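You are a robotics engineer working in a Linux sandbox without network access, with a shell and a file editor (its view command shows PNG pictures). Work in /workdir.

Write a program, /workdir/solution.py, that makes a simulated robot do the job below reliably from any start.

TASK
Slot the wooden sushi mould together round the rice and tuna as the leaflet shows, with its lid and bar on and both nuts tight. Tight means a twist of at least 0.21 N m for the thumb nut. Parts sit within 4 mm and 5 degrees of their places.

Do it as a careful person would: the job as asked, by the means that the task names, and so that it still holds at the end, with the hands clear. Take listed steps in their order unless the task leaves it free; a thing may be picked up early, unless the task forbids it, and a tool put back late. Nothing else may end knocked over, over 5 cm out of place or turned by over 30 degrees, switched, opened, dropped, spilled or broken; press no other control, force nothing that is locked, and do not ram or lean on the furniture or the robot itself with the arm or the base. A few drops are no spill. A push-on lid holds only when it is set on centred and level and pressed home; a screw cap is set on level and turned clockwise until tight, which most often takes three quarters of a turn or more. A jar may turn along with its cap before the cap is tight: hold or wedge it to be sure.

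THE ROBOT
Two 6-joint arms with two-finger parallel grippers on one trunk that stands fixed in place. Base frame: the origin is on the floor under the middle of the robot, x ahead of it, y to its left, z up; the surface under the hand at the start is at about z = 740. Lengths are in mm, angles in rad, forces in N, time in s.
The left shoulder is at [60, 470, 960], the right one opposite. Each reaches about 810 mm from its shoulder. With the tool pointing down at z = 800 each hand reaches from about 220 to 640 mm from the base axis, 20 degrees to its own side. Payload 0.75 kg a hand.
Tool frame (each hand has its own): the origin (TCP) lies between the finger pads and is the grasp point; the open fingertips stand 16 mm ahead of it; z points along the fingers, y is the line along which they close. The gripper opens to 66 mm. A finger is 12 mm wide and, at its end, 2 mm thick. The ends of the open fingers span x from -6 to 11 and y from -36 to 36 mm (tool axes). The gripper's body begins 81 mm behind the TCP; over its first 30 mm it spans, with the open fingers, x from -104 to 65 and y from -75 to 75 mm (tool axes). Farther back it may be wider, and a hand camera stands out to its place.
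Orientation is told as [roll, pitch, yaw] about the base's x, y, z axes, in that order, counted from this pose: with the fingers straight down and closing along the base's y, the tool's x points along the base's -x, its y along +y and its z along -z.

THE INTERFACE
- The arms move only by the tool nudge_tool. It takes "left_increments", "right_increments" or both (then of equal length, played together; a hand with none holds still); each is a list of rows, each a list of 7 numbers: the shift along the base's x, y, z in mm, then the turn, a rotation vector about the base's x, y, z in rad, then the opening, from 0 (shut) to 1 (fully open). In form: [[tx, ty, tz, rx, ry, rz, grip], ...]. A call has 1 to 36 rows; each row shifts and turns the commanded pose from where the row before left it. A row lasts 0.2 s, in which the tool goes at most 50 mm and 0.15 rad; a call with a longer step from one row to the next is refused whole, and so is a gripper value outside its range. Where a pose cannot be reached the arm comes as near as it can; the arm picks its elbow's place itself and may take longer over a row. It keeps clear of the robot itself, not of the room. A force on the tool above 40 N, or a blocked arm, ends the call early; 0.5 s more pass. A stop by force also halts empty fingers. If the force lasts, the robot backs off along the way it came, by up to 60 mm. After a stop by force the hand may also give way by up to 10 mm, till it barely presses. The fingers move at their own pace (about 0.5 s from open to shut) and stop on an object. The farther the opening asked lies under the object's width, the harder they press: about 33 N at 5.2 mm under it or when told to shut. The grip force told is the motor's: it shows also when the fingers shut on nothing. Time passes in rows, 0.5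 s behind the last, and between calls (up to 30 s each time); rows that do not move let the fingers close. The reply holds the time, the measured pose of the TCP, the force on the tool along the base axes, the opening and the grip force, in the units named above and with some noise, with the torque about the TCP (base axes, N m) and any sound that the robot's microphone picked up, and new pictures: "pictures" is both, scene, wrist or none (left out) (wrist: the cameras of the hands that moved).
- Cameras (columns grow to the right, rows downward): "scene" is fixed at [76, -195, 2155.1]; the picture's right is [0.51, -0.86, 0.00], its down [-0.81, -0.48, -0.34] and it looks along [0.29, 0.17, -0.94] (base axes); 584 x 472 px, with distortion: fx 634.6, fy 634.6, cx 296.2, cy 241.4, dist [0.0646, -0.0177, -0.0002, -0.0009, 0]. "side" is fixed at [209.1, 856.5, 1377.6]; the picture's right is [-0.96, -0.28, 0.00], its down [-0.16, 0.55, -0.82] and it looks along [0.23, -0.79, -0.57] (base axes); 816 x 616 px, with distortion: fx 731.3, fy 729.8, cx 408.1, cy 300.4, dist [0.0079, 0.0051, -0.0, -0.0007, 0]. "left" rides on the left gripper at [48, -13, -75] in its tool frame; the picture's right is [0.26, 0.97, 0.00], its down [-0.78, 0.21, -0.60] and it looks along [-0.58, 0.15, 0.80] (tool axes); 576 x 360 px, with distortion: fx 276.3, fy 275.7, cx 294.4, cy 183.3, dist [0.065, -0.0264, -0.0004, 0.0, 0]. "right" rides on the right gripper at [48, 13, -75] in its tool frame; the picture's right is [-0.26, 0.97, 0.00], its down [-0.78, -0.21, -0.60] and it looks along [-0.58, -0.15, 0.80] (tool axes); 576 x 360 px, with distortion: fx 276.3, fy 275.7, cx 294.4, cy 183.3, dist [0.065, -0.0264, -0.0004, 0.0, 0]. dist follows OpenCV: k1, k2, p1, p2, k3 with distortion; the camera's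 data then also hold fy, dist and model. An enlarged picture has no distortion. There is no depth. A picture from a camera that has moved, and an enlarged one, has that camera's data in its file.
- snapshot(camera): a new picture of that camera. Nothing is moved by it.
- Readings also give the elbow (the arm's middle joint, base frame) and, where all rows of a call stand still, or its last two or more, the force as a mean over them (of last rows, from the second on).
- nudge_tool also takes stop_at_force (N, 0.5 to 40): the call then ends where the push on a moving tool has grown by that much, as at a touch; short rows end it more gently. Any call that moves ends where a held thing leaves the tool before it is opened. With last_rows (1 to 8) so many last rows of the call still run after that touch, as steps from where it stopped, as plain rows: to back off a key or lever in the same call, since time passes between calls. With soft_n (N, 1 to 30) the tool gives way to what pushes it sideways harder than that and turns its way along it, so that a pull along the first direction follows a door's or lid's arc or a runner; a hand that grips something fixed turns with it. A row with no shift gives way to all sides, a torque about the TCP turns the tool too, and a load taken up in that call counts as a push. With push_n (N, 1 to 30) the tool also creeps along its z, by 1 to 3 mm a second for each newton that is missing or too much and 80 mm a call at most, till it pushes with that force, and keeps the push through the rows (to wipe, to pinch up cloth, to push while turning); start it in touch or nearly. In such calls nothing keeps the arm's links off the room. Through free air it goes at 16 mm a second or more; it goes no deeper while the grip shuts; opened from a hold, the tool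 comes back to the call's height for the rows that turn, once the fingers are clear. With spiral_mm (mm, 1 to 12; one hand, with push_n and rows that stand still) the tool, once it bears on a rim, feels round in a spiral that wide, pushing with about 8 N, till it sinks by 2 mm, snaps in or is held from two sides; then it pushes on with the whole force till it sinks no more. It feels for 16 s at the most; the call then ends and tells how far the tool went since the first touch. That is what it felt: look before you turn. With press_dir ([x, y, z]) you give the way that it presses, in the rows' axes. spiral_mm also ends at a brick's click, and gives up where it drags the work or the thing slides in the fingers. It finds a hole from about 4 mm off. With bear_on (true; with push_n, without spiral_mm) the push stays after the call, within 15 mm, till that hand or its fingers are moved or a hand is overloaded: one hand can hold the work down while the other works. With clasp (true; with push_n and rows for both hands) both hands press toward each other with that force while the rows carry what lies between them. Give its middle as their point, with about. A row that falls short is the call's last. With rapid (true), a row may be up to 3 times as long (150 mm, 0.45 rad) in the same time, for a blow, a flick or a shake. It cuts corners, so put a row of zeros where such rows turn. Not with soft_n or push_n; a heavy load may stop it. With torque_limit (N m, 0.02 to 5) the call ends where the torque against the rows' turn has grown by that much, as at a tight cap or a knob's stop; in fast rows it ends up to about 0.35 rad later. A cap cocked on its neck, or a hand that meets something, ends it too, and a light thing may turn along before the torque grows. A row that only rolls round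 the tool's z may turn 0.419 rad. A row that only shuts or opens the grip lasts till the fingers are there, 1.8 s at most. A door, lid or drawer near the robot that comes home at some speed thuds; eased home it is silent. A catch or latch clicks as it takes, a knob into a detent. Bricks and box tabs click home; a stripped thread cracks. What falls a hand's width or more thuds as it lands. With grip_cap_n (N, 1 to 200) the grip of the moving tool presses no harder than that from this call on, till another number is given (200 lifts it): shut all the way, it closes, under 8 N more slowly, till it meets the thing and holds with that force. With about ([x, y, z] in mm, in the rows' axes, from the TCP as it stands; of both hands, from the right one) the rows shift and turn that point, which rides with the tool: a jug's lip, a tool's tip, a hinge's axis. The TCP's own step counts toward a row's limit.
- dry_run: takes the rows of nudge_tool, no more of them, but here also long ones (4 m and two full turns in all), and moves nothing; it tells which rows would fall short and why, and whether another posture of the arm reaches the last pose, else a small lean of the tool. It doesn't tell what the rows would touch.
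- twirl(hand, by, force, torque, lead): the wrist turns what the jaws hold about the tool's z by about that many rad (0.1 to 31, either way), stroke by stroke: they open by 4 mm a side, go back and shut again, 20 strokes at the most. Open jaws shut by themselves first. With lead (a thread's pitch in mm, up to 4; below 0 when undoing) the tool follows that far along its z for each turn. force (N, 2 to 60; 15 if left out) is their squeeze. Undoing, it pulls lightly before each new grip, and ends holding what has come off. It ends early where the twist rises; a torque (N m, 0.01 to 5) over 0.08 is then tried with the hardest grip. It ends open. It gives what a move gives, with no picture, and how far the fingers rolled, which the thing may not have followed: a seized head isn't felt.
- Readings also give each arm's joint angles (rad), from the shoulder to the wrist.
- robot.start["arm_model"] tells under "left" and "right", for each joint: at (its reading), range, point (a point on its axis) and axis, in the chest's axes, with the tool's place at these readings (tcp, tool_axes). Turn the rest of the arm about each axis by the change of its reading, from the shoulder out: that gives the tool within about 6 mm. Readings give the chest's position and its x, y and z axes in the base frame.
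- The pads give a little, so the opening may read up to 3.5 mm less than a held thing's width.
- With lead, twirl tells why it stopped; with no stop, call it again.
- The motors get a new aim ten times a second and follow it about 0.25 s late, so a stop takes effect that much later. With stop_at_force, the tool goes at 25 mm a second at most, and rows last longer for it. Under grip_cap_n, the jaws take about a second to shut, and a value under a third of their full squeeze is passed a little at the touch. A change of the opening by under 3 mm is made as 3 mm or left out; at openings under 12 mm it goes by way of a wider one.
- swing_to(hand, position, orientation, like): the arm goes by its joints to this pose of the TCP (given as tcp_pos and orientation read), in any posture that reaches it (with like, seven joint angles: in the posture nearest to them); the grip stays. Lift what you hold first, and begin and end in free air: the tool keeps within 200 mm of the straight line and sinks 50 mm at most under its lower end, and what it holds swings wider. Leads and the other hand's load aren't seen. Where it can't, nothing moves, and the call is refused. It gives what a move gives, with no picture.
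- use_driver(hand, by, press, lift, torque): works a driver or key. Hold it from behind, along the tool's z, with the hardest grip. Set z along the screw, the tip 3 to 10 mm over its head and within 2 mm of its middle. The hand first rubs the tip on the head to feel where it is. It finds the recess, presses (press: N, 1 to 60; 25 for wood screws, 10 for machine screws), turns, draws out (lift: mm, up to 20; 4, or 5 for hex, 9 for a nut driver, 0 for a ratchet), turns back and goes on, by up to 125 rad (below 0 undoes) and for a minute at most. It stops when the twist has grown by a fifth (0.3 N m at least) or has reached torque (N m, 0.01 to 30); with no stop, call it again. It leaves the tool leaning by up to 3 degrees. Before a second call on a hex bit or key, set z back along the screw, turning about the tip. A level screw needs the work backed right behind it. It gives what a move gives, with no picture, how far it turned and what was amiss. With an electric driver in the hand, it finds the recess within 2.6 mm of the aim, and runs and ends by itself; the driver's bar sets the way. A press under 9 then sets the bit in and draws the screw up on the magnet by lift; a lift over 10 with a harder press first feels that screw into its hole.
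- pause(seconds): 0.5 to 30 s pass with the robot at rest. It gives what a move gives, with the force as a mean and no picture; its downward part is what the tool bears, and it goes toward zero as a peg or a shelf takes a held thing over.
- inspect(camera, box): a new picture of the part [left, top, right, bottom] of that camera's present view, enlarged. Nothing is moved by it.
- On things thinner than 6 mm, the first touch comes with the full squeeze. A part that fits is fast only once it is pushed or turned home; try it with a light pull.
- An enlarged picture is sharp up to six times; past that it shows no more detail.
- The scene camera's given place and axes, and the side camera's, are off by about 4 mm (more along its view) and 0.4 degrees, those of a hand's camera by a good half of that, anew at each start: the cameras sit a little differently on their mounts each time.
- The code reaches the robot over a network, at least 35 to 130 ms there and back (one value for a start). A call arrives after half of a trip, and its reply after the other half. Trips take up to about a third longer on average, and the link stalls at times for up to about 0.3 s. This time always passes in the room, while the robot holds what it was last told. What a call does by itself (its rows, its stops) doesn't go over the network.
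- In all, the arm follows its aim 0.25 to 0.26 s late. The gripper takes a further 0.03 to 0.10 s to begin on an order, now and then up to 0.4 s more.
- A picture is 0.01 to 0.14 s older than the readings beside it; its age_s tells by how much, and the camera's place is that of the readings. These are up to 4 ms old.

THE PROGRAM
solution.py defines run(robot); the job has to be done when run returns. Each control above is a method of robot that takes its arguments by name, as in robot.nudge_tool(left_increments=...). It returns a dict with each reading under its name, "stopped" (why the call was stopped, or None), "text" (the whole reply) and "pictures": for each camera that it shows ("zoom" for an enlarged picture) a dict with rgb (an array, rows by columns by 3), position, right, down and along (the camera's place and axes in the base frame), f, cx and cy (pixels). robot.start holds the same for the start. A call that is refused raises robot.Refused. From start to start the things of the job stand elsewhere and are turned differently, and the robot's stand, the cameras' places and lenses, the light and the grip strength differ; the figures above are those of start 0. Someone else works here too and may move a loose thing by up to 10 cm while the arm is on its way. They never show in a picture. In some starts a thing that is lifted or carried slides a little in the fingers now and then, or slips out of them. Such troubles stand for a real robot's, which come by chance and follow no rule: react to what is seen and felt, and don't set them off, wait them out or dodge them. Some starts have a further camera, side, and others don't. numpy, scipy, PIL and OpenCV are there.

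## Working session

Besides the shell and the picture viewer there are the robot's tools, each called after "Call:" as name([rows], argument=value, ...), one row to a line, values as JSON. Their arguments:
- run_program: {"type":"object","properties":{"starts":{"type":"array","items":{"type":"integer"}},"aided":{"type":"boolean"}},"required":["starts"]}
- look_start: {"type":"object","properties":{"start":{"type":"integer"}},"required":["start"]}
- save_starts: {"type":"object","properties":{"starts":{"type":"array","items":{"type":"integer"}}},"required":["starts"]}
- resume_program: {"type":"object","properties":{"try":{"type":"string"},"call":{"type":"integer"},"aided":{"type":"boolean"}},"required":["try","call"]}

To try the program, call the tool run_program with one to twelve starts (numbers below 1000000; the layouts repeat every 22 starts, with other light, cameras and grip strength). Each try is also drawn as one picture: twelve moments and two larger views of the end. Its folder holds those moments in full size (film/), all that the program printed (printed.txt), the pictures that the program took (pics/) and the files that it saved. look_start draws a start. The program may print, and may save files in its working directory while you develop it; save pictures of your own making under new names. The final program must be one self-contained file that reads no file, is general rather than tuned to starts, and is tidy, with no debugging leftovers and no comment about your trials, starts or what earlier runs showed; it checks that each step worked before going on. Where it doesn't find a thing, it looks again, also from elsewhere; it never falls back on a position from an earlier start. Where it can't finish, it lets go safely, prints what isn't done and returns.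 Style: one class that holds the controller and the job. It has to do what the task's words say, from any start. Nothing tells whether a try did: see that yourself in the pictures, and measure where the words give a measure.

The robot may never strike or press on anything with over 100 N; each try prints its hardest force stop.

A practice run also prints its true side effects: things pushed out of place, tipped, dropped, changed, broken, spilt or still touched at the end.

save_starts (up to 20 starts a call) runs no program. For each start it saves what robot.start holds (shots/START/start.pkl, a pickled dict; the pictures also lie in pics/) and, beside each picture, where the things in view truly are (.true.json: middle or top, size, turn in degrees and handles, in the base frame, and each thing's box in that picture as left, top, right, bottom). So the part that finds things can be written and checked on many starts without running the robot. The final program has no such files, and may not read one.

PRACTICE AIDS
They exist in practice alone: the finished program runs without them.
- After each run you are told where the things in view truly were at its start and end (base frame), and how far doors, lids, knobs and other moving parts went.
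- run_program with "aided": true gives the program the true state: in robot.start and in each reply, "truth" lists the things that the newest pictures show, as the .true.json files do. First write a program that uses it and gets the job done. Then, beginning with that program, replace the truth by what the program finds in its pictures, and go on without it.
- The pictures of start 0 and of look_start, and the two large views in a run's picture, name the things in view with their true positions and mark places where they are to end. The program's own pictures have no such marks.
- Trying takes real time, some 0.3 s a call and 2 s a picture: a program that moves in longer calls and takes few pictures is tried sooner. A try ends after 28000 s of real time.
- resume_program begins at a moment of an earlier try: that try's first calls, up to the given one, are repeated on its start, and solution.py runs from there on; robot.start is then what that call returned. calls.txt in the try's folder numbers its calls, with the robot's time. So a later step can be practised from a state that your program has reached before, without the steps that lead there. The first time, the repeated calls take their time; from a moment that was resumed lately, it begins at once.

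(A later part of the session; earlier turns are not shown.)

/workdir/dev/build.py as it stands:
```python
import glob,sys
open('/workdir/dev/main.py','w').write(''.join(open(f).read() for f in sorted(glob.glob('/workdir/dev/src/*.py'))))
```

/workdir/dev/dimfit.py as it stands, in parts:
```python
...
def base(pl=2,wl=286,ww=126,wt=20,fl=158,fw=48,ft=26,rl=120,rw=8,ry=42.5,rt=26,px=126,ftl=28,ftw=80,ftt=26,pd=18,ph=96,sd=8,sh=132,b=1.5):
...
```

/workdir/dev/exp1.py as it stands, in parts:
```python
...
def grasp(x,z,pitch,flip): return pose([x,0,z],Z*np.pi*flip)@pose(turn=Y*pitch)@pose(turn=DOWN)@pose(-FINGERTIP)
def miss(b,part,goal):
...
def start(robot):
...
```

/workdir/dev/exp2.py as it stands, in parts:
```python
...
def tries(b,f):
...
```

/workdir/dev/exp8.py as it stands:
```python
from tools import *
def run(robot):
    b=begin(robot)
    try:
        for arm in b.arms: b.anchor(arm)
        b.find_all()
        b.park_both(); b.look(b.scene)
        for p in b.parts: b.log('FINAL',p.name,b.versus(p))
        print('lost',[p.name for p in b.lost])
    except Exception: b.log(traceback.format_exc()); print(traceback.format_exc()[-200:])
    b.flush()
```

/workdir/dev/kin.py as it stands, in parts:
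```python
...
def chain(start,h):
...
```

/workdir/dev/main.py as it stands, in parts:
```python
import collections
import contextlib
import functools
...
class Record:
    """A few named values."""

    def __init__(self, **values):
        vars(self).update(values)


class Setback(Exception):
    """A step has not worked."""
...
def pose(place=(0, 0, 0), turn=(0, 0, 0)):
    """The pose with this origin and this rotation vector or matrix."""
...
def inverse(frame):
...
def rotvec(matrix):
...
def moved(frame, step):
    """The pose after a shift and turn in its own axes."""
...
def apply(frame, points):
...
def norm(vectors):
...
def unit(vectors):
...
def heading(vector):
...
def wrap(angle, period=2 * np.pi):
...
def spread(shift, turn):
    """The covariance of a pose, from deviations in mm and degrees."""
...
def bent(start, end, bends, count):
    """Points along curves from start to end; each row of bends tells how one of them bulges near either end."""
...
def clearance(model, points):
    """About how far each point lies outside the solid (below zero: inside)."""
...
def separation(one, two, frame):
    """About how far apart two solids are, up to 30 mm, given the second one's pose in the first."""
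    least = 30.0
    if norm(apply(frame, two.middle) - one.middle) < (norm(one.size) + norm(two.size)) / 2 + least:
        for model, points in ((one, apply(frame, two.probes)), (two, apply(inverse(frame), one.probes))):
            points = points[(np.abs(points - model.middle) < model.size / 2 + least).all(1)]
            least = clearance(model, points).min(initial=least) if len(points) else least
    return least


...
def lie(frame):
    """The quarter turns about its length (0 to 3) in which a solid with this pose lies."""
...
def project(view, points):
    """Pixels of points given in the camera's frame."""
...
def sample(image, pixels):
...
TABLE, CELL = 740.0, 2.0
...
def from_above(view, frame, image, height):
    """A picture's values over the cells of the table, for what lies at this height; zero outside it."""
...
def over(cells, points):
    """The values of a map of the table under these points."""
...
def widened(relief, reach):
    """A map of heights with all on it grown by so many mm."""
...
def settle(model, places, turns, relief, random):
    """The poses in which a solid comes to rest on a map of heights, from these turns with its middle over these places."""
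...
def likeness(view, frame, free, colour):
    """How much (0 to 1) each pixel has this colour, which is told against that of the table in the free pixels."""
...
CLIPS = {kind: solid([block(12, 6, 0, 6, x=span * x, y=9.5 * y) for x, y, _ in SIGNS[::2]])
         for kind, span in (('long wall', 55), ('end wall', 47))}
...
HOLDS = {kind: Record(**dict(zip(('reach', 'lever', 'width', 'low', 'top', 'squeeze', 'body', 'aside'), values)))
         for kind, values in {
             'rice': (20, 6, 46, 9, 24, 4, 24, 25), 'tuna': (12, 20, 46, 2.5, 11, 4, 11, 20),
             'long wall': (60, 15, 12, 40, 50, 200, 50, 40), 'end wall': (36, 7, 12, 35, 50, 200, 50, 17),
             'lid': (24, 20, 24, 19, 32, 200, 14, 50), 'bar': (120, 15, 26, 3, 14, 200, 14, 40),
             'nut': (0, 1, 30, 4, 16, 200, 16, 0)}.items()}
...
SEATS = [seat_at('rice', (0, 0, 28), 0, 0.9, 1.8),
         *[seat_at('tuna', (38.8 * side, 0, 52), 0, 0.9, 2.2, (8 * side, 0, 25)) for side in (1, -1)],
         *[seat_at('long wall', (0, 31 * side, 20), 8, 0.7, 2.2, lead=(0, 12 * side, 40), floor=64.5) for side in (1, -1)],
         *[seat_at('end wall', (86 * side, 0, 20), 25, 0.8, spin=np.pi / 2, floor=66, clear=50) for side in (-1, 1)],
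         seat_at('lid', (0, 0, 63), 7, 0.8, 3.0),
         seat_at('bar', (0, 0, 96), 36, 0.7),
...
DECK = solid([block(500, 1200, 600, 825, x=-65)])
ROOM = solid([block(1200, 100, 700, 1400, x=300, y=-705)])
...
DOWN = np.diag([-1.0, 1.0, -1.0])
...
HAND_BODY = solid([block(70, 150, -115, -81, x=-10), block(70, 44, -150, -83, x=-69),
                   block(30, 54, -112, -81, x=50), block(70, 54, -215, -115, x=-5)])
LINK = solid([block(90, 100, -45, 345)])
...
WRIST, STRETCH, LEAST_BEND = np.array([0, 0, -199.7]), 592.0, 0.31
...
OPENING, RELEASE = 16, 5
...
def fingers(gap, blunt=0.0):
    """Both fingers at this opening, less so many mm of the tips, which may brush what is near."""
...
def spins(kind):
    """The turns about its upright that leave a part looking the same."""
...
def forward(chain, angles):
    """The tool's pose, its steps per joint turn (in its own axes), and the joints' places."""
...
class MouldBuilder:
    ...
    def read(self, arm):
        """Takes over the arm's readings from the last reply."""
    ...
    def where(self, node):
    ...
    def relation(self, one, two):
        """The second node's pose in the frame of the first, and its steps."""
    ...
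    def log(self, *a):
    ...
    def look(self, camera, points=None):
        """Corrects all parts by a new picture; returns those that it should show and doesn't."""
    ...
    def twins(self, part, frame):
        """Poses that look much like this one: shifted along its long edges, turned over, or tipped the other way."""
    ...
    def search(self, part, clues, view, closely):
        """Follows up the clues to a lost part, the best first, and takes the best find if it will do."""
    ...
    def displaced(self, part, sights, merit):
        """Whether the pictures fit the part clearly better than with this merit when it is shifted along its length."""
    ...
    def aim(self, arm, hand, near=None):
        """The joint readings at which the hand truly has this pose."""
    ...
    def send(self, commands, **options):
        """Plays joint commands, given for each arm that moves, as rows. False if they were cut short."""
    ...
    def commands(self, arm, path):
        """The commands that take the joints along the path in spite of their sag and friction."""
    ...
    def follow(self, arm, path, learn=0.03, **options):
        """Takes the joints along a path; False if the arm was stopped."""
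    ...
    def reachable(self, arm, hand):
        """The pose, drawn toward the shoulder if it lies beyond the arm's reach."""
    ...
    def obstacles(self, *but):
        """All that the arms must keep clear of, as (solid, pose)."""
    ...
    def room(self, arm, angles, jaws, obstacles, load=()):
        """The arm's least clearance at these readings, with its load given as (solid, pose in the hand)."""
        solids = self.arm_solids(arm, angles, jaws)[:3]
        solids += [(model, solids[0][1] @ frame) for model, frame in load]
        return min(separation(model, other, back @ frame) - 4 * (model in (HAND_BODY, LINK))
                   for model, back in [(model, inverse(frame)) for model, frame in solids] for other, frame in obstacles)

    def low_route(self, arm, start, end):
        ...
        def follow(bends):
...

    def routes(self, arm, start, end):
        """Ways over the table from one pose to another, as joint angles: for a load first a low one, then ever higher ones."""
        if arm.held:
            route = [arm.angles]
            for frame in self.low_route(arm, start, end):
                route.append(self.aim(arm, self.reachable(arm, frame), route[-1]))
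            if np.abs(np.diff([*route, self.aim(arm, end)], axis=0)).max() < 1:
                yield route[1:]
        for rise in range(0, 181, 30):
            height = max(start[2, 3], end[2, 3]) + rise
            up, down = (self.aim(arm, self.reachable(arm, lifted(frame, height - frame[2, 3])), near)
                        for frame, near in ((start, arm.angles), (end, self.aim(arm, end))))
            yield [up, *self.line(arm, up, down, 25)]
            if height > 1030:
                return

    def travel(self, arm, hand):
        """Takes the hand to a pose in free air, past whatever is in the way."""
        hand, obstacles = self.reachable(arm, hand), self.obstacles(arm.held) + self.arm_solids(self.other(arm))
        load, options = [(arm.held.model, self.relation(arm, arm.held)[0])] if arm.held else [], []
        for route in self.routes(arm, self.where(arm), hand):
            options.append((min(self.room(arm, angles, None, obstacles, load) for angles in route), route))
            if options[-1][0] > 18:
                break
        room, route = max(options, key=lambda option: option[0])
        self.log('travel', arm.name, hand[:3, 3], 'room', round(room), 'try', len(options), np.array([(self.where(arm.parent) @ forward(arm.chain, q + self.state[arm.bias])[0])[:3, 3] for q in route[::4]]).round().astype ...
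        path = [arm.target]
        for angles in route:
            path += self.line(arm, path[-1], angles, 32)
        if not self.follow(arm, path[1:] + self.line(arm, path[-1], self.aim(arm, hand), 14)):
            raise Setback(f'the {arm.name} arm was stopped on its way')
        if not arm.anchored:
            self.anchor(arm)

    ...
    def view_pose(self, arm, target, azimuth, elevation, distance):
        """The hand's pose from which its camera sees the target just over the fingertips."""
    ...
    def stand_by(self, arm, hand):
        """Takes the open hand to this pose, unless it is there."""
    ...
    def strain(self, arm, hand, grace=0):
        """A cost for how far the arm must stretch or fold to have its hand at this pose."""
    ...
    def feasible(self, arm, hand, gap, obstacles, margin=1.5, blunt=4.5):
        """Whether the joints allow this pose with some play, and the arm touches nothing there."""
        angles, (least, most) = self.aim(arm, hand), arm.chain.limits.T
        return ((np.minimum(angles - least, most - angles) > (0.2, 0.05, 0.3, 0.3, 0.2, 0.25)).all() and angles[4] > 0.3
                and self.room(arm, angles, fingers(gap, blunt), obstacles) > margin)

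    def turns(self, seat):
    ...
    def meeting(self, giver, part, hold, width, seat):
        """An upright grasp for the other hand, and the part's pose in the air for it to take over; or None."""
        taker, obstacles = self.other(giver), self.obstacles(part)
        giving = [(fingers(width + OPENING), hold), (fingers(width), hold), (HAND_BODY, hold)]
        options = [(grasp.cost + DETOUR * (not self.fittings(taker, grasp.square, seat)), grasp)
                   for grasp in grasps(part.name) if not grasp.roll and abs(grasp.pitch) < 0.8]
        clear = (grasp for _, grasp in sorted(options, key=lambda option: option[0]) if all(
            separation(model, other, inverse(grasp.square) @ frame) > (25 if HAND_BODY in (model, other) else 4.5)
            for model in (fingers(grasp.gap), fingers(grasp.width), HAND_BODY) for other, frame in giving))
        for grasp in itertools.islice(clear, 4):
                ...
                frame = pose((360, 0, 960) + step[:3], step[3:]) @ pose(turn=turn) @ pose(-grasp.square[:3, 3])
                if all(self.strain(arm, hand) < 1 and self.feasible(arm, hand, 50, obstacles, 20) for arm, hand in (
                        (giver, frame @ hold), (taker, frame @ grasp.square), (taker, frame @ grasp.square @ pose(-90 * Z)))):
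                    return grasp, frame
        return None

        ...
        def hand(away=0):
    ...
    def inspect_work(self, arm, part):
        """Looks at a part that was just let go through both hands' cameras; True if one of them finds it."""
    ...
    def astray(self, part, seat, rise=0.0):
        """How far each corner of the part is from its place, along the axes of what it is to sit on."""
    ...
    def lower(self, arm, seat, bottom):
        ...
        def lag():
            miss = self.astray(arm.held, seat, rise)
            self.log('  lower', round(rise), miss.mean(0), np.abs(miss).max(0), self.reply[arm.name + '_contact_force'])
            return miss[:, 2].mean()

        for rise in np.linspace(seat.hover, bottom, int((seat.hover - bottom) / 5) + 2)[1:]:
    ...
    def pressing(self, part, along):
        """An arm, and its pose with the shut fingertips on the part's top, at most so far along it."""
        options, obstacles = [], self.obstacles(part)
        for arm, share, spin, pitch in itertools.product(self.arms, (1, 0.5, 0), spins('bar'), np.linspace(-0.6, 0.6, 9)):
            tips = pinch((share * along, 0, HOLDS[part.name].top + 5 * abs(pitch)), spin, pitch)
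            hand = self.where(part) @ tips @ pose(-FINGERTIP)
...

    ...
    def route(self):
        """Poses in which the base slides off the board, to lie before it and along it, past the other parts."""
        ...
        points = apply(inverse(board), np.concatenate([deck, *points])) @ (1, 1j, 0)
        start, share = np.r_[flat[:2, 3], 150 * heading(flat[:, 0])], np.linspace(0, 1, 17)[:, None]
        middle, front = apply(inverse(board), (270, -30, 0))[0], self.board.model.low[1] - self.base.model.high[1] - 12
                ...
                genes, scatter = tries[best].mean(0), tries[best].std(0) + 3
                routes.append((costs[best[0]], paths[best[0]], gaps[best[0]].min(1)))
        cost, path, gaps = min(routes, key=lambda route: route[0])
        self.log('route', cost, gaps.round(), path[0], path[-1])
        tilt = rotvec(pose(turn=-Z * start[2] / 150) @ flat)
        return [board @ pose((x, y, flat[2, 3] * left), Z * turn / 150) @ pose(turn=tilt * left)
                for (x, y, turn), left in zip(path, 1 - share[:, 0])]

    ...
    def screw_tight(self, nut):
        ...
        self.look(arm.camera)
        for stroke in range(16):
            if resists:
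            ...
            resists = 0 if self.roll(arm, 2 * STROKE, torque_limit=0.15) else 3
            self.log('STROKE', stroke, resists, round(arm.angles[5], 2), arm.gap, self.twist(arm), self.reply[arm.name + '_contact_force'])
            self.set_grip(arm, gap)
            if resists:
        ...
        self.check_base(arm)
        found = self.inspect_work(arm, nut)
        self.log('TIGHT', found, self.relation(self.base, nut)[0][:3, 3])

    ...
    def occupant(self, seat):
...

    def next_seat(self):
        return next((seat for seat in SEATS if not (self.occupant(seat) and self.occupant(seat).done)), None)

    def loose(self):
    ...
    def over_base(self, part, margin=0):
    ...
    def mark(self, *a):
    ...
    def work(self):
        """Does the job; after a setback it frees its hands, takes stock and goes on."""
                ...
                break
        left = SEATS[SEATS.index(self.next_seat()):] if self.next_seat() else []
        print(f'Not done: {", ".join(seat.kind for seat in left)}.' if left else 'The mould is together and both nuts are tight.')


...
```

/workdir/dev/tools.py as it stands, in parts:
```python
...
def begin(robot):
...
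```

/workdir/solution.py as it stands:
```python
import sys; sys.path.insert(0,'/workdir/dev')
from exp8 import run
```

```bash
cd /workdir/dev; rm -rf src src_v0* build.py
cat > ed.py <<'E'
F='/workdir/dev/main.py'
def sub(a,b,f=F):
    s=open(f).read(); assert s.count(a)==1,(s.count(a),a); open(f,'w').write(s.replace(a,b))
def swap(start,end,new,f=F):
    s=open(f).read(); a=s.index(start); b=s.index(end,a+1) if end else len(s); open(f,'w').write(s[:a]+new+s[b:])
E
cat > strip.py <<'E'
import re,sys,ast
s=open('/workdir/dev/main.py').read()
s=re.sub(r"    def (note|log|film|versus|mark)\(self, \*a\):\n        pass\n\n","",s)
s=re.sub(r"(?m)^ +self\.(note|log|film|mark)\(.*\n","",s)
t=ast.parse(s)
assert not re.search(r"\b(versus|truth|self\.log|self\.mark|self\.film|self\.note)\b",s)
open(sys.argv[1],'w').write(s)
for i,l in enumerate(s.split('\n'),1):
    if len(l)>125: print('long',i,len(l))
for f in ast.walk(t):
    if isinstance(f,ast.FunctionDef):
        st={n.id for n in ast.walk(f) if isinstance(n,ast.Name) and isinstance(n.ctx,ast.Store)}|{a.arg for a in f.args.args}
        ld={n.id for n in ast.walk(f) if isinstance(n,ast.Name) and isinstance(n.ctx,ast.Load)}
        if st-ld-{'_','self'}: print('unused',f.name,st-ld-{'_','self'})
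        if len(re.findall(r'\b'+f.name+r'\b',s))<2 and f.name not in('__init__',): print('uncalled',f.name)
for n in t.body:
    if isinstance(n,ast.Assign):
        for x in ast.walk(n.targets[0]):
            if isinstance(x,ast.Name) and len(re.findall(r'\b'+x.id+r'\b',s))<2: print('unused const',x.id)
print(len(s.split('\n')),'lines')
E
cat > exp5.py <<'E'
from tools import *
def run(robot):
    b=begin(robot)
    try: b.work()
    except Exception:
        b.log('CRASH',traceback.format_exc()); b.mark('crash'); raise
    b.mark('end')
E
cat > e.py <<'E'
from ed import *
sub("""        found = self.inspect_work(arm, nut)
        self.log('TIGHT', found, self.relation""","""        self.inspect_work(arm, nut)
        self.log('TIGHT', self.relation""")
sub("""        cost, path, gaps = min(routes, key=lambda route: route[0])
        self.log('route', cost, gaps.round(), path[0], path[-1])
""","""        path = min(routes, key=lambda route: route[0])[1]
        self.log('route', path[0], path[-1])
""")
sub("routes.append((costs[best[0]], paths[best[0]], gaps[best[0]].min(1)))","routes.append((costs[best[0]], paths[best[0]]))")
sub("""        room, route = max(options, key=lambda option: option[0])
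        self.log('travel', arm.name, hand[:3, 3], 'room', round(room), ""","""        route = max(options, key=lambda option: option[0])[1]
        self.log('travel', arm.name, hand[:3, 3], 'room', round(max(o[0] for o in options)), """)
sub("""            miss = self.astray(arm.held, seat, rise)
            self.log('  lower', round(rise), miss.mean(0), np.abs(miss).max(0), self.reply[arm.name + '_contact_force'])
            return miss[:, 2].mean()
""","""            self.log('  lower', round(rise), self.astray(arm.held, seat, rise).mean(0), np.abs(self.astray(arm.held, seat, rise)).max(0), self.reply[arm.name + '_contact_force'])
            return self.astray(arm.held, seat, rise)[:, 2].mean()
""")
sub("for stroke in range(16):","for _ in range(16):")
sub("self.log('STROKE', stroke, ","self.log('STROKE', _, ")
E
python e.py; python strip.py /workdir/solution.py; cd /workdir; python -c "import solution"; awk 'length>125{print FILENAME": "FNR": "$0}' solution.py | cut -d: -f2-
```

```text
long 94 134
long 176 128
long 383 131
long 855 126
long 930 135
long 931 126
long 937 131
long 938 129
long 940 135
long 978 132
long 993 129
long 1001 127
long 1012 129
long 1180 127
long 1190 131
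long 1203 135
long 1213 134
long 1223 139
long 1230 127
long 1342 127
long 1352 138
long 1398 126
long 1418 126
long 1445 133
long 1983 126
long 1993 126
long 2115 131
long 2156 130
2161 lines
 94:     return start + share * (end - start) + np.c_[3 * share * (1 - share) ** 2, 3 * share ** 2 * (1 - share)] @ bends.reshape(-1, 2, 3)
 176:     grid = np.array(list(itertools.product(*map(np.linspace, model.low, model.high, (model.size / 5).clip(3, 10).astype(int)))))
 383:     return np.array([pose((*place[:2], height), turn) for place, height, turn in zip(places, lowest, turns)]) @ pose(-model.middle)
 855:         if part in self.loose() and part.parent is self.board and best < 0.7 and self.displaced(part, [(camera, view)], best):
 930:             more = start + self.random.standard_normal((count, 6)) * (*[clue.scatter] * 3, 0.35, 0.1, 2 * clue.scatter / model.size[0])
 931:             starts += list(more + np.outer(self.random.choice(look.lies, count) - clue.quarters, np.r_[0 * X, X * np.pi / 2]))
 937:             colours = sample(likeness(view, view.frame, view.free, look.colour), project(view, apply(inverse(view.frame), points)))
 938:             scores += (colours.mean(1) - 0.2).clip(0) * (np.abs(unit(view.frame[:3, 3] - middles[0]) @ turns) @ (1 / model.size))
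 940:         marks = np.stack([middles * (1, 1, 3), turns[..., 0] * (1, 1, 3) * (model.size[0] - model.size[1]) / 2, 70 * turns[..., 2]], 1)
 978:         found = Record(merit=merit, guess=(part.parent, frame, steps @ self.doubt @ steps.T), frame=self.where(part), sights=sights)
 993:             clues = clues + [clue for each in views[1:] for clue in self.clues(each, part)[:2] if norm(clue.place - place) < 100]
 1001:             seats = [self.where(self.base) @ seat.goal for seat in SEATS if seat.kind == part.name and not self.occupant(seat)]
 1012:             twins = [self.trial(part, self.lying(part, frame, 0.04 * closely), sights) for frame in self.twins(part, best.frame)]
 1180:         return self.follow(arm, [self.aim(arm, pose(radius * np.sin(4 * turn) * pose(turn=Z * turn)[:3, 0]) @ hand, arm.target)
 1190:         found = [(DECK, np.eye(4)), (ROOM, np.eye(4))] + [(part.model, self.where(part)) for part in self.parts if part not in but]
 1203:         swept = np.unwrap([heading(forward(arm.chain, angles)[0][:, 1]) for angles in np.linspace(arm.angles, self.aim(arm, end), 12)])
 1213:             places, stages = curves * (1, 1, 0), (curves[..., 2] / 200 * (len(share) - 1)).round().astype(int).clip(0, len(share) - 1)
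 1223:         _, places, stages, steps = (each[0] for each in follow(least(lambda bends: follow(bends)[0], np.full(6, 80.0), self.random)[None]))
 1230:         """Ways over the table from one pose to another, as joint angles: for a load first a low one, then ever higher ones."""
 1342:         costs = [(self.strain(arm, lifted(base @ turned.goal @ hold, seat.hover + 10)), turned) for turned in self.turns(seat)]
 1352:         return (all(separation(part.model, each.model, inverse(goal) @ self.where(each)) > 0 for each in self.loose() if each is not part)
 1398:                         (giver, frame @ hold), (taker, frame @ grasp.square), (taker, frame @ grasp.square @ pose(-90 * Z)))):
 1418:             if all(separation(model, other, inverse(step @ frame) @ place) > -1 for step in steps for other, place in others):
 1445:         behind[:, 2] = np.maximum(over(ground, behind[None])[0] + 3, (push.through[2] + 5) * (part.name == 'lid' and not lie(frame)))
 1983:         clues = [Record(score=0.3, place=place, turn=heading(last[:, 0]), quarters=lie(last), scatter=25)] * bool(part.parent)
 1993:         free = [turned for seat in SEATS if seat.kind == part.name and not self.occupant(seat) for turned in self.turns(seat)]
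 2115:         if not part.done and part.name != 'nut' and (miss[:2].max() > part.seat.slack + 2 or part.name in ('rice', 'tuna', 'lid')):
 2156:         print(f'Not done: {", ".join(seat.kind for seat in left)}.' if left else 'The mould is together and both nuts are tight.')
```

```bash
cd /workdir; awk 'length>120 && length<=125{print FNR": "$0}' solution.py
```

```text
319:     rough = np.concatenate([each[:, 7] * view.f / apply(frame, each[:, :3])[:, 2] for frame, each in zip(frames, edges)])
373:     """The poses in which a solid comes to rest on a map of heights, from these turns with its middle over these places."""
404:         ends, flanks = (np.hypot(x, y) - length / 2,) * 2 if rounded else (abs(along) - length / 2, abs(across) - width / 2)
490:          *[seat_at('long wall', (0, 31 * side, 20), 8, 0.7, 2.2, lead=(0, 12 * side, 40), floor=64.5) for side in (1, -1)],
522: # How far each joint trails its command for friction and for the arm's weight, and the run it needs to slide evenly (rad).
570:     lows, shifts = {hold.low, top - 5.5 if 'wall' in kind else hold.low}, np.unique(np.linspace(-hold.reach, hold.reach, 9))
684:         arm.reading, arm.gap = pose(self.reply[arm.name + '_tcp_pos'], turn @ DOWN), self.reply[arm.name + '_finger_gap']
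913:             cells = from_above(view, view.frame, pixels, (height if quarters else look.top) + 5 * (part is not self.board))
914:             found += [Record(score=score * (0.8 if quarters and part.name != 'nut' else 1), place=np.array([x, y, TABLE]),
923:         return settle(part.model, places, np.broadcast_to(turns, (len(places), 3, 3)), -widened(-relief, CELL), self.random)
1084:         shift, turn = (frame - arm.sent)[:3, 3].round(1), np.radians(np.degrees(rotvec(frame @ inverse(arm.sent))).round(2))
1199:                    for model, back in [(model, inverse(frame)) for model, frame in solids] for other, frame in obstacles)
1208:         points = np.r_[load, fingers(round(arm.gap)).probes[::5], HAND_BODY.probes[::3], [WRIST]] @ turns.transpose(0, 2, 1)
1350:         """Whether the seat is free, and the hand has room there to let go of the part, which it holds across this width."""
1403:         """Ways to push a part past all else, the best first: through which point, which way, how far, and its end pose."""
1419:                 place, ends = apply(steps[0], middle), apply(steps[0] @ frame, np.outer((-1, 1), X * HOLDS[part.name].reach))
1422:                 found.append(Record(cost=cost + 20 * self.random.random(), through=middle + lever, way=way, length=length,
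1431:         """Arms that reach these places with the fingertips, each with the hand's poses there; the most upright first."""
1440:         """Arms, and the poses in which their shut fingers push a part so: from behind it, or else bearing on its top."""
1687:         for arm, share, spin, pitch in itertools.product(self.arms, (1, 0.5, 0), spins('bar'), np.linspace(-0.6, 0.6, 9)):
1714:             self.place(part, self.base, moved(part.seat.goal, miss / 2), spread((1, 0.5, 1), 1) + np.diag(miss ** 2) / 2)
1722:         """Level places for a part, as (what it stands on, pose there): for a nut the fitted bar, else board and table."""
1735:         """A seat for putting down a part that is held so, from where a hand can take it on well to this one; or None."""
1846:             paths = {arm: np.linspace(last[arm], self.aim(arm, self.reachable(arm, drawn @ holds[arm]), last[arm]), 5)[1:]
1851:             miss = np.r_[(wanted - hands).mean(0)[:2], wrap(heading(wanted[0] - wanted[1]) - heading(hands[0] - hands[1]))]
1959:             self.stand_by(arm, self.view_pose(arm, np.array([x, y * arm.side, TABLE + 20]), arm.side * azimuth, 1.0, 360))
1976:         self.clips = [(CLIPS[part.name], self.relation(self.board, part)[0]) for part in self.parts if part.name in CLIPS]
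1987:             clues += [clue for clue in self.clues(view, part) if all(norm(clue.place - each.place) > 30 for each in tried)]
1995:             if (np.abs(self.astray(part, seat)).max(0) < (seat.slack + 2, seat.slack + 2, max(seat.entry - 4, 4))).all():
2001:         """Makes sure that the loosely fitting parts of the last steps still sit right; else these steps count as undone."""
2039:         """Puts down what a hand holds, in the end just where it is; notes what has slipped; and lifts the hands clear."""
2083:         missing = [part.name for part in self.lost if part.parent and self.over_base(part, 30)] + [seat.kind] * (not parts)
```

```bash
cd /workdir/dev; cat > e.py <<'E'
from ed import *
sub("""    return start + share * (end - start) + np.c_[3 * share * (1 - share) ** 2, 3 * share ** 2 * (1 - share)] @ bends.reshape(-1, 2, 3)
""","""    bulges = np.c_[3 * share * (1 - share) ** 2, 3 * share ** 2 * (1 - share)]
    return start + share * (end - start) + bulges @ bends.reshape(-1, 2, 3)
""")
sub("""    grid = np.array(list(itertools.product(*map(np.linspace, model.low, model.high, (model.size / 5).clip(3, 10).astype(int)))))
""","""    counts = (model.size / 5).clip(3, 10).astype(int)
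    grid = np.array(list(itertools.product(*map(np.linspace, model.low, model.high, counts))))
""")
sub("""    rough = np.concatenate([each[:, 7] * view.f / apply(frame, each[:, :3])[:, 2] for frame, each in zip(frames, edges)])
""","""    rough = np.concatenate([each[:, 7] * view.f / apply(frame, each[:, :3])[:, 2]
                            for frame, each in zip(frames, edges)])
""")
sub('"""The poses in which a solid comes to rest on a map of heights, from these turns with its middle over these places."""',
    '"""The poses in which a solid comes to rest on a map of heights, from these turns and places of its middle."""')
sub("""    return np.array([pose((*place[:2], height), turn) for place, height, turn in zip(places, lowest, turns)]) @ pose(-model.middle)
""","""    middles = [pose((*place[:2], height), turn) for place, height, turn in zip(places, lowest, turns)]
    return np.array(middles) @ pose(-model.middle)
""")
sub("""        ends, flanks = (np.hypot(x, y) - length / 2,) * 2 if rounded else (abs(along) - length / 2, abs(across) - width / 2)
""","""        ends = (np.hypot(x, y) if rounded else abs(along)) - length / 2
        flanks = ends if rounded else abs(across) - width / 2
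""")
sub("""lead=(0, 12 * side, 40), floor=64.5) for side in (1, -1)],""","""lead=(0, 12 * side, 40), floor=64.5)
           for side in (1, -1)],""")
sub("# How far each joint trails its command for friction and for the arm's weight, and the run it needs to slide evenly (rad).",
    "# How far each joint trails its command for friction and for weight, and the run it needs to slide evenly (rad).")
sub("""    lows, shifts = {hold.low, top - 5.5 if 'wall' in kind else hold.low}, np.unique(np.linspace(-hold.reach, hold.reach, 9))
""","""    lows = {hold.low, top - 5.5 if 'wall' in kind else hold.low}
    shifts = np.unique(np.linspace(-hold.reach, hold.reach, 9))
""")
sub("""        arm.reading, arm.gap = pose(self.reply[arm.name + '_tcp_pos'], turn @ DOWN), self.reply[arm.name + '_finger_gap']
""","""        arm.reading = pose(self.reply[arm.name + '_tcp_pos'], turn @ DOWN)
        arm.gap = self.reply[arm.name + '_finger_gap']
""")
sub("""        if part in self.loose() and part.parent is self.board and best < 0.7 and self.displaced(part, [(camera, view)], best):
""","""        unsure = part in self.loose() and part.parent is self.board and best < 0.7
        if unsure and self.displaced(part, [(camera, view)], best):
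""")
sub("""            cells = from_above(view, view.frame, pixels, (height if quarters else look.top) + 5 * (part is not self.board))
            found += [Record(score=score * (0.8 if quarters and part.name != 'nut' else 1), place=np.array([x, y, TABLE]),
                             turn=last + wrap(turn - last, np.pi), quarters=quarters, scatter=7)
""","""            top = (height if quarters else look.top) + 5 * (part is not self.board)
            cells, odds = from_above(view, view.frame, pixels, top), 0.8 if quarters and part.name != 'nut' else 1
            found += [Record(score=score * odds, place=np.array([x, y, TABLE]), turn=last + wrap(turn - last, np.pi),
                             quarters=quarters, scatter=7)
""")
sub("""        return settle(part.model, places, np.broadcast_to(turns, (len(places), 3, 3)), -widened(-relief, CELL), self.random)
""","""        turns = np.broadcast_to(turns, (len(places), 3, 3))
        return settle(part.model, places, turns, -widened(-relief, CELL), self.random)
""")
sub("""            more = start + self.random.standard_normal((count, 6)) * (*[clue.scatter] * 3, 0.35, 0.1, 2 * clue.scatter / model.size[0])
            starts += list(more + np.outer(self.random.choice(look.lies, count) - clue.quarters, np.r_[0 * X, X * np.pi / 2]))
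""","""            scatter = (*[clue.scatter] * 3, 0.35, 0.1, 2 * clue.scatter / model.size[0])
            more = start + self.random.standard_normal((count, 6)) * scatter
            more[:, 3] += (self.random.choice(look.lies, count) - clue.quarters) * np.pi / 2
            starts += list(more)
""")
sub("""            colours = sample(likeness(view, view.frame, view.free, look.colour), project(view, apply(inverse(view.frame), points)))
            scores += (colours.mean(1) - 0.2).clip(0) * (np.abs(unit(view.frame[:3, 3] - middles[0]) @ turns) @ (1 / model.size))
""","""            pixels = project(view, apply(inverse(view.frame), points))
            colours = sample(likeness(view, view.frame, view.free, look.colour), pixels)
            areas = np.abs(unit(view.frame[:3, 3] - middles[0]) @ turns) @ (1 / model.size)
            scores += (colours.mean(1) - 0.2).clip(0) * areas
""")
sub("""        marks = np.stack([middles * (1, 1, 3), turns[..., 0] * (1, 1, 3) * (model.size[0] - model.size[1]) / 2, 70 * turns[..., 2]], 1)
""","""        ends = turns[..., 0] * (model.size[0] - model.size[1]) / 2
        marks = np.stack([middles * (1, 1, 3), ends * (1, 1, 3), 70 * turns[..., 2]], 1)
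""")
sub("""steps @ self.doubt @ steps.T), frame=self.where(part), sights=sights)
""","""steps @ self.doubt @ steps.T), frame=self.where(part),
                       sights=sights)
""")
sub("""self.clues(each, part)[:2] if norm(clue.place - place) < 100]
""","""self.clues(each, part)[:2]
                             if norm(clue.place - place) < 100]
""")
sub("""            seats = [self.where(self.base) @ seat.goal for seat in SEATS if seat.kind == part.name and not self.occupant(seat)]
""","""            seats = [self.where(self.base) @ seat.goal for seat in self.free_seats(part)]
""")
sub("""        free = [turned for seat in SEATS if seat.kind == part.name and not self.occupant(seat) for turned in self.turns(seat)]
        for seat in free if part in self.parts else ():
            if (np.abs(self.astray(part, seat)).max(0) < (seat.slack + 2, seat.slack + 2, max(seat.entry - 4, 4))).all():
""","""        free = [turned for seat in self.free_seats(part) for turned in self.turns(seat)]
        for seat in free if part in self.parts else ():
            limits = seat.slack + 2, seat.slack + 2, max(seat.entry - 4, 4)
            if (np.abs(self.astray(part, seat)).max(0) < limits).all():
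""")
sub("""    def next_seat(self):
""","""    def free_seats(self, part):
        return [seat for seat in SEATS if seat.kind == part.name and not self.occupant(seat)]

    def next_seat(self):
""")
sub("""0.04 * closely), sights) for frame in self.twins(part, best.frame)]
""","""0.04 * closely), sights)
                     for frame in self.twins(part, best.frame)]
""")
sub("""        shift, turn = (frame - arm.sent)[:3, 3].round(1), np.radians(np.degrees(rotvec(frame @ inverse(arm.sent))).round(2))
""","""        shift = (frame - arm.sent)[:3, 3].round(1)
        turn = np.radians(np.degrees(rotvec(frame @ inverse(arm.sent))).round(2))
""")
sub("""        return self.follow(arm, [self.aim(arm, pose(radius * np.sin(4 * turn) * pose(turn=Z * turn)[:3, 0]) @ hand, arm.target)
                                 for turn in np.linspace(0, 2 * np.pi, 33)[1:]], learn=0)
""","""        shifts = [radius * np.sin(4 * turn) * pose(turn=Z * turn)[:3, 0] for turn in np.linspace(0, 2 * np.pi, 33)[1:]]
        return self.follow(arm, [self.aim(arm, pose(shift) @ hand, arm.target) for shift in shifts], learn=0)
""")
sub("""        found = [(DECK, np.eye(4)), (ROOM, np.eye(4))] + [(part.model, self.where(part)) for part in self.parts if part not in but]
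""","""        found = [(DECK, np.eye(4)), (ROOM, np.eye(4))]
        found += [(part.model, self.where(part)) for part in self.parts if part not in but]
""")
sub("""        return min(separation(model, other, back @ frame) - 4 * (model in (HAND_BODY, LINK))
                   for model, back in [(model, inverse(frame)) for model, frame in solids] for other, frame in obstacles)
""","""        backs = [(model, inverse(frame)) for model, frame in solids]
        return min(separation(model, other, back @ frame) - 4 * (model in (HAND_BODY, LINK))
                   for model, back in backs for other, frame in obstacles)
""")
swap("        swept = np.unwrap([heading(","    def routes(self",'''        joints = np.linspace(arm.angles, self.aim(arm, end), 12)
        headings = np.unwrap([heading(forward(arm.chain, angles)[0][:, 1]) for angles in joints])
        yaw, share = headings[-1] - headings[0], np.linspace(0, 1, 25)
        tilt = rotvec(pose(turn=-Z * yaw) @ end @ inverse(start))
        turns = np.array([(pose(turn=Z * yaw * each) @ pose(turn=tilt * each) @ start)[:3, :3] for each in share])
        load = apply(self.relation(arm, arm.held)[0], arm.held.model.probes[::3])
        points = np.r_[load, fingers(round(arm.gap)).probes[::5], HAND_BODY.probes[::3], [WRIST]]
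        points, relief = points @ turns.transpose(0, 2, 1), widened(self.relief(arm.held), 22)

        def judge(bends):
            curves = bent(np.r_[start[:2, 3], 0], np.r_[end[:2, 3], 200], bends, len(share))
            places = curves * (1, 1, 0)
            stages = (curves[..., 2] / 200 * (len(share) - 1)).round().astype(int).clip(0, len(share) - 1)
            swept = points[stages] + places[..., None, :]
            ground = over(relief, swept)
            places[..., 2] = (ground - swept[..., 2]).max(-1) + 25
            falls = places[..., 2] + swept[..., :len(load), 2].min(-1) - TABLE
            risks = falls / 40 + 4 * (ground[..., :len(load)] > self.where(self.board)[2, 3] + 12).mean(-1)
            risks += ((abs(norm(swept[..., -1, :] + places * Z - arm.shoulder) - 425) - 140).clip(0) / 10) ** 2
            steps = norm(np.diff(places, axis=1)) + 100 * abs(np.diff(share[stages]) * yaw)
            return (steps * (risks[:, 1:] + risks[:, :-1])).sum(1), places, stages

        best = least(lambda bends: judge(bends)[0], np.full(6, 80.0), self.random)
        _, (places,), (stages,) = judge(best[None])
        places[[0, -1], 2] = np.maximum(places[[0, -1], 2], (start[2, 3], end[2, 3]))
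        gone = np.r_[0, np.cumsum(norm(np.diff(places[:, :2], axis=0)) + 100 * abs(np.diff(share[stages]) * yaw))]
        places[:, 2] = (places[:, 2] - abs(gone[:, None] - gone)).max(1)
        return [pose(place, turn) for place, turn in zip(places, turns[stages])]

''')
sub('"""Ways over the table from one pose to another, as joint angles: for a load first a low one, then ever higher ones."""',
    '"""Ways from one pose to another, as joint angles: for a load first a low one, then ever higher ones."""')
sub("""seat.hover + 10)), turned) for turned in self.turns(seat)]
""","""seat.hover + 10)), turned)
                 for turned in self.turns(seat)]
""")
sub('''"""Whether the seat is free, and the hand has room there to let go of the part, which it holds across this width."""''',
    '''"""Whether the seat is free, and the hand has room there to let go of the part, held across this width."""''')
sub("""        return (all(separation(part.model, each.model, inverse(goal) @ self.where(each)) > 0 for each in self.loose() if each is not part)
                and self.feasible(arm, goal @ hold, width + RELEASE, self.obstacles(part), margin))
""","""        free = all(separation(part.model, each.model, inverse(goal) @ self.where(each)) > 0
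                   for each in self.loose() if each is not part)
        return free and self.feasible(arm, goal @ hold, width + RELEASE, self.obstacles(part), margin)
""")
sub("""                if all(self.strain(arm, hand) < 1 and self.feasible(arm, hand, 50, obstacles, 20) for arm, hand in (
                        (giver, frame @ hold), (taker, frame @ grasp.square), (taker, frame @ grasp.square @ pose(-90 * Z)))):
""","""                taking = frame @ grasp.square
                if all(self.strain(arm, hand) < 1 and self.feasible(arm, hand, 50, obstacles, 20)
                       for arm, hand in ((giver, frame @ hold), (taker, taking), (taker, taking @ pose(-90 * Z)))):
""")
sub('"""Ways to push a part past all else, the best first: through which point, which way, how far, and its end pose."""',
    '"""Ways to push a part past all else, the best first: through what point, which way, how far, to what pose."""')
sub("""            if all(separation(model, other, inverse(step @ frame) @ place) > -1 for step in steps for other, place in others):
                place, ends = apply(steps[0], middle), apply(steps[0] @ frame, np.outer((-1, 1), X * HOLDS[part.name].reach))
""","""            if all(separation(model, other, inverse(step @ frame) @ place) > -1
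                   for step in steps for other, place in others):
                place = apply(steps[0], middle)
                ends = apply(steps[0] @ frame, np.outer((-1, 1), X * HOLDS[part.name].reach))
""")
sub("""through=middle + lever, way=way, length=length,
                                    place=place, turn""","""through=middle + lever, way=way,
                                    length=length, place=place, turn""")
sub('"""Arms that reach these places with the fingertips, each with the hand\'s poses there; the most upright first."""',
    '"""Arms whose fingertips reach these places, each with the hand\'s poses there; the most upright first."""')
sub('"""Arms, and the poses in which their shut fingers push a part so: from behind it, or else bearing on its top."""',
    '"""Arms, and the poses in which their shut fingers push a part so: from behind, or else bearing on its top."""')
sub("""        behind[:, 2] = np.maximum(over(ground, behind[None])[0] + 3, (push.through[2] + 5) * (part.name == 'lid' and not lie(frame)))
""","""        by_handle = part.name == 'lid' and not lie(frame)
        behind[:, 2] = np.maximum(over(ground, behind[None])[0] + 3, (push.through[2] + 5) * by_handle)
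""")
sub("""        options, obstacles = [], self.obstacles(part)
        for arm, share, spin, pitch in itertools.product(self.arms, (1, 0.5, 0), spins('bar'), np.linspace(-0.6, 0.6, 9)):
""","""        options, obstacles, pitches = [], self.obstacles(part), np.linspace(-0.6, 0.6, 9)
        for arm, share, spin, pitch in itertools.product(self.arms, (1, 0.5, 0), spins('bar'), pitches):
""")
sub("""            self.place(part, self.base, moved(part.seat.goal, miss / 2), spread((1, 0.5, 1), 1) + np.diag(miss ** 2) / 2)
""","""            doubt = spread((1, 0.5, 1), 1) + np.diag(miss ** 2) / 2
            self.place(part, self.base, moved(part.seat.goal, miss / 2), doubt)
""")
sub('"""Level places for a part, as (what it stands on, pose there): for a nut the fitted bar, else board and table."""',
    '"""Level places for a part, as (support, pose on it): for a nut the fitted bar, else the board and table."""')
sub('"""A seat for putting down a part that is held so, from where a hand can take it on well to this one; or None."""',
    '"""A spot for a part that is held so, from where a hand can take it on well to this seat; or None."""')
sub("""            paths = {arm: np.linspace(last[arm], self.aim(arm, self.reachable(arm, drawn @ holds[arm]), last[arm]), 5)[1:]
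                     for arm in self.arms}
            whole = self.send({arm: self.commands(arm, path) for arm, path in paths.items()})
            last = {arm: path[-1] for arm, path in paths.items()}
""","""            ends = {arm: self.aim(arm, self.reachable(arm, drawn @ holds[arm]), last[arm]) for arm in self.arms}
            whole = self.send({arm: self.commands(arm, np.linspace(last[arm], ends[arm], 5)[1:]) for arm in self.arms})
            last = ends
""")
sub("""            miss = np.r_[(wanted - hands).mean(0)[:2], wrap(heading(wanted[0] - wanted[1]) - heading(hands[0] - hands[1]))]
""","""            askew = wrap(heading(wanted[0] - wanted[1]) - heading(hands[0] - hands[1]))
            miss = np.r_[(wanted - hands).mean(0)[:2], askew]
""")
sub("""            self.stand_by(arm, self.view_pose(arm, np.array([x, y * arm.side, TABLE + 20]), arm.side * azimuth, 1.0, 360))
""","""            target = np.array([x, y * arm.side, TABLE + 20])
            self.stand_by(arm, self.view_pose(arm, target, arm.side * azimuth, 1.0, 360))
""")
sub("""self.relation(self.board, part)[0]) for part in self.parts if part.name in CLIPS]
""","""self.relation(self.board, part)[0])
                      for part in self.parts if part.name in CLIPS]
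""")
sub("""        clues = [Record(score=0.3, place=place, turn=heading(last[:, 0]), quarters=lie(last), scatter=25)] * bool(part.parent)
""","""        clue = Record(score=0.3, place=place, turn=heading(last[:, 0]), quarters=lie(last), scatter=25)
        clues = [clue] if part.parent else []
""")
sub("""            clues += [clue for clue in self.clues(view, part) if all(norm(clue.place - each.place) > 30 for each in tried)]
""","""            clues += [clue for clue in self.clues(view, part)
                      if all(norm(clue.place - each.place) > 30 for each in tried)]
""")
sub('"""Makes sure that the loosely fitting parts of the last steps still sit right; else these steps count as undone."""',
    '"""Makes sure that the loosely fitting parts of the last steps still sit right, or counts them as undone."""')
sub('"""Puts down what a hand holds, in the end just where it is; notes what has slipped; and lifts the hands clear."""',
    '"""Puts down what a hand holds, in the end just where it is; notes what has slipped; lifts the hands clear."""')
sub("""        missing = [part.name for part in self.lost if part.parent and self.over_base(part, 30)] + [seat.kind] * (not parts)
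        if missing:
            raise Setback(f'the {missing[0]} is not to be found')
""","""        missing = [part.name for part in self.lost if part.parent and self.over_base(part, 30)]
        if missing or not parts:
            raise Setback(f'the {missing[0] if missing else seat.kind} is not to be found')
""")
sub("""        if not part.done and part.name != 'nut' and (miss[:2].max() > part.seat.slack + 2 or part.name in ('rice', 'tuna', 'lid')):
""","""        hopeless = miss[:2].max() > part.seat.slack + 2 or part.name in ('rice', 'tuna', 'lid')
        if not part.done and part.name != 'nut' and hopeless:
""")
sub("""        left = SEATS[SEATS.index(self.next_seat()):] if self.next_seat() else []
        print(f'Not done: {", ".join(seat.kind for seat in left)}.' if left else 'The mould is together and both nuts are tight.')
""","""        if self.next_seat():
            print(f'Not done: {", ".join(seat.kind for seat in SEATS[SEATS.index(self.next_seat()):])}.')
        else:
            print('The mould is together and both nuts are tight.')
""")
# the base's route uses the shared helpers
swap("        start, share = np.r_[flat[:2, 3], 150 * heading(flat[:, 0])]","        tilt = rotvec(pose(turn=-Z * start[2] / 150) @ flat)",'''        start, half = np.r_[flat[:2, 3], 150 * heading(flat[:, 0])], self.base.model.high
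        middle, front = apply(inverse(board), (270, -30, 0))[0], self.board.model.low[1] - half[1] - 12

        def judge(turn, tries):
            paths = bent(start, np.array([middle, front, 150 * turn]) + tries[:, None, 6:] * X, tries[:, :6], 17)
            local = (points - paths @ [[1], [1j], [0]]) * np.exp(-1j * paths[..., 2:] / 150)
            gaps = np.maximum(abs(local.real) - half[0], abs(local.imag) - half[1])
            return (((15 - gaps.min(2)).clip(0) ** 2).sum(1) / 30 + norm(np.diff(paths, axis=1)).sum(1) / 40
                    + (tries[:, 6] / 25) ** 2 + np.diff(paths[..., 1]).clip(0).sum(1) / 10), paths

        routes = [judge(turn, least(lambda tries: judge(turn, tries)[0], np.full(7, 40.0), self.random)[None])
                  for turn in (-np.pi, 0, np.pi) if abs(150 * turn - start[2]) < 300]
        path = min(routes, key=lambda route: route[0][0])[1][0]
        self.log('route', path[0], path[-1])
''')
sub("for (x, y, turn), left in zip(path, 1 - share[:, 0])]","for (x, y, turn), left in zip(path, np.linspace(1, 0, len(path)))]")
sub("""    least = 30.0
    if norm(apply(frame, two.middle) - one.middle) < (norm(one.size) + norm(two.size)) / 2 + least:
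        for model, points in ((one, apply(frame, two.probes)), (two, apply(inverse(frame), one.probes))):
            points = points[(np.abs(points - model.middle) < model.size / 2 + least).all(1)]
            least = clearance(model, points).min(initial=least) if len(points) else least
    return least
""","""    gap = 30.0
    if norm(apply(frame, two.middle) - one.middle) < (norm(one.size) + norm(two.size)) / 2 + gap:
        for model, points in ((one, apply(frame, two.probes)), (two, apply(inverse(frame), one.probes))):
            points = points[(np.abs(points - model.middle) < model.size / 2 + gap).all(1)]
            gap = clearance(model, points).min(initial=gap) if len(points) else gap
    return gap
""")
sub("""        angles, (least, most) = self.aim(arm, hand), arm.chain.limits.T
        return ((np.minimum(angles - least, most - angles) > (0.2, 0.05, 0.3, 0.3, 0.2, 0.25)).all() and angles[4] > 0.3
                and self.room(arm, angles, fingers(gap, blunt), obstacles) > margin)
""","""        angles, (lowest, highest) = self.aim(arm, hand), arm.chain.limits.T
        play = np.minimum(angles - lowest, highest - angles)
        return ((play > (0.2, 0.05, 0.3, 0.3, 0.2, 0.25)).all() and angles[4] > 0.3
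                and self.room(arm, angles, fingers(gap, blunt), obstacles) > margin)
""")
sub("import collections\n",'"""Slots the wooden sushi mould together round the rice and tuna, and screws its nuts tight."""\nimport collections\n')
E
python e.py && sed -i 's/len(l)>125/len(l)>120/' strip.py && python strip.py /workdir/solution.py; cd /workdir; python -c "import solution"; cp dev/main.py dev/main_v042.py; sync; ls runs/036_start40/state runs/036_start40/look | head -20; find runs -name '*.pkl' -size +0 | wc -l
```

```text
2202 lines
runs/036_start40/look:

runs/036_start40/state:
2099
```

```bash
cd /workdir; find runs -name '*.pkl' -size +0 | awk -F/ '{print $2"/"$3}' | sort | uniq -c | tail -40; ls shots | tr '\n' ' '; ls -la shots/120 shots/0 shots/0/pics
```

```text
      1 006_start7/log.pkl
      1 007_start11/log.pkl
      1 007_start21/log.pkl
      1 007_start5/log.pkl
      1 007_start6/log.pkl
      1 008_start7/log.pkl
      1 011_start7/log.pkl
     42 015_start0/look
      3 015_start0/state
     92 015_start11/look
      6 015_start11/state
    139 015_start5/look
      7 015_start5/state
    177 015_start7/look
      8 015_start7/state
     93 017_start0/look
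      4 017_start0/state
    104 017_start10/look
      4 017_start10/state
    167 017_start11/look
      8 017_start11/state
    227 017_start3/look
      8 017_start3/state
    285 017_start4/look
      7 017_start4/state
    393 017_start5/look
      8 017_start5/state
     85 017_start7/look
      5 017_start7/state
    213 017_start8/look
      7 017_start8/state
0 1 10 100 101 102 103 104 105 106 107 108 109 11 110 111 112 113 114 115 116 117 118 119 12 120 121 122 123 124 125 126 127 128 129 13 130 131 132 133 134 135 136 137 138 139 14 140 141 142 143 144 145 146 147 148 149 15 150 151 152 153 154 155 156 157 158 159 16 160 161 162 163 164 165 166 167 168 169 17 170 171 172 173 174 175 176 177 178 179 18 19 2 20 21 22 23 24 25 26 27 28 29 3 30 31 32 33 34 35 36 37 38 39 4 5 6 7 8 9 shots/0:
total 3516
drwxr-xr-x   3 agent agent    4096 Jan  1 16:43 .
drwxr-xr-x 122 agent agent    4096 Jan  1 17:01 ..
drwxr-xr-x   2 agent agent    4096 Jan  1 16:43 pics
-rw-r--r--   1 agent agent 3584557 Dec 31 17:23 start.pkl

shots/0/pics:
total 1672
drwxr-xr-x 2 agent agent   4096 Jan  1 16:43 .
drwxr-xr-x 3 agent agent   4096 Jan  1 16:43 ..
-rw-r--r-- 1 agent agent    270 Jan  1  1970 000_left.json
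-rw-r--r-- 1 agent agent 290471 Jan  1  1970 000_left.png
-rw-r--r-- 1 agent agent   2133 Jan  1  1970 000_left.true.json
-rw-r--r-- 1 agent agent    273 Jan  1  1970 000_right.json
-rw-r--r-- 1 agent agent 254766 Jan  1  1970 000_right.png
-rw-r--r-- 1 agent agent   2118 Jan  1  1970 000_right.true.json
-rw-r--r-- 1 agent agent    274 Jan  1  1970 000_scene.json
-rw-r--r-- 1 agent agent 385269 Jan  1  1970 000_scene.png
-rw-r--r-- 1 agent agent   2236 Jan  1  1970 000_scene.true.json
-rw-r--r-- 1 agent agent    272 Jan  1  1970 000_side.json
-rw-r--r-- 1 agent agent 730545 Jan  1  1970 000_side.png
-rw-r--r-- 1 agent agent   2236 Jan  1  1970 000_side.true.json

shots/120:
total 12
drwxr-xr-x   3 agent agent 4096 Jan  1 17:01 .
drwxr-xr-x 122 agent agent 4096 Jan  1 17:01 ..
drwxr-xr-x   2 agent agent 4096 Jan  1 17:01 pics
```

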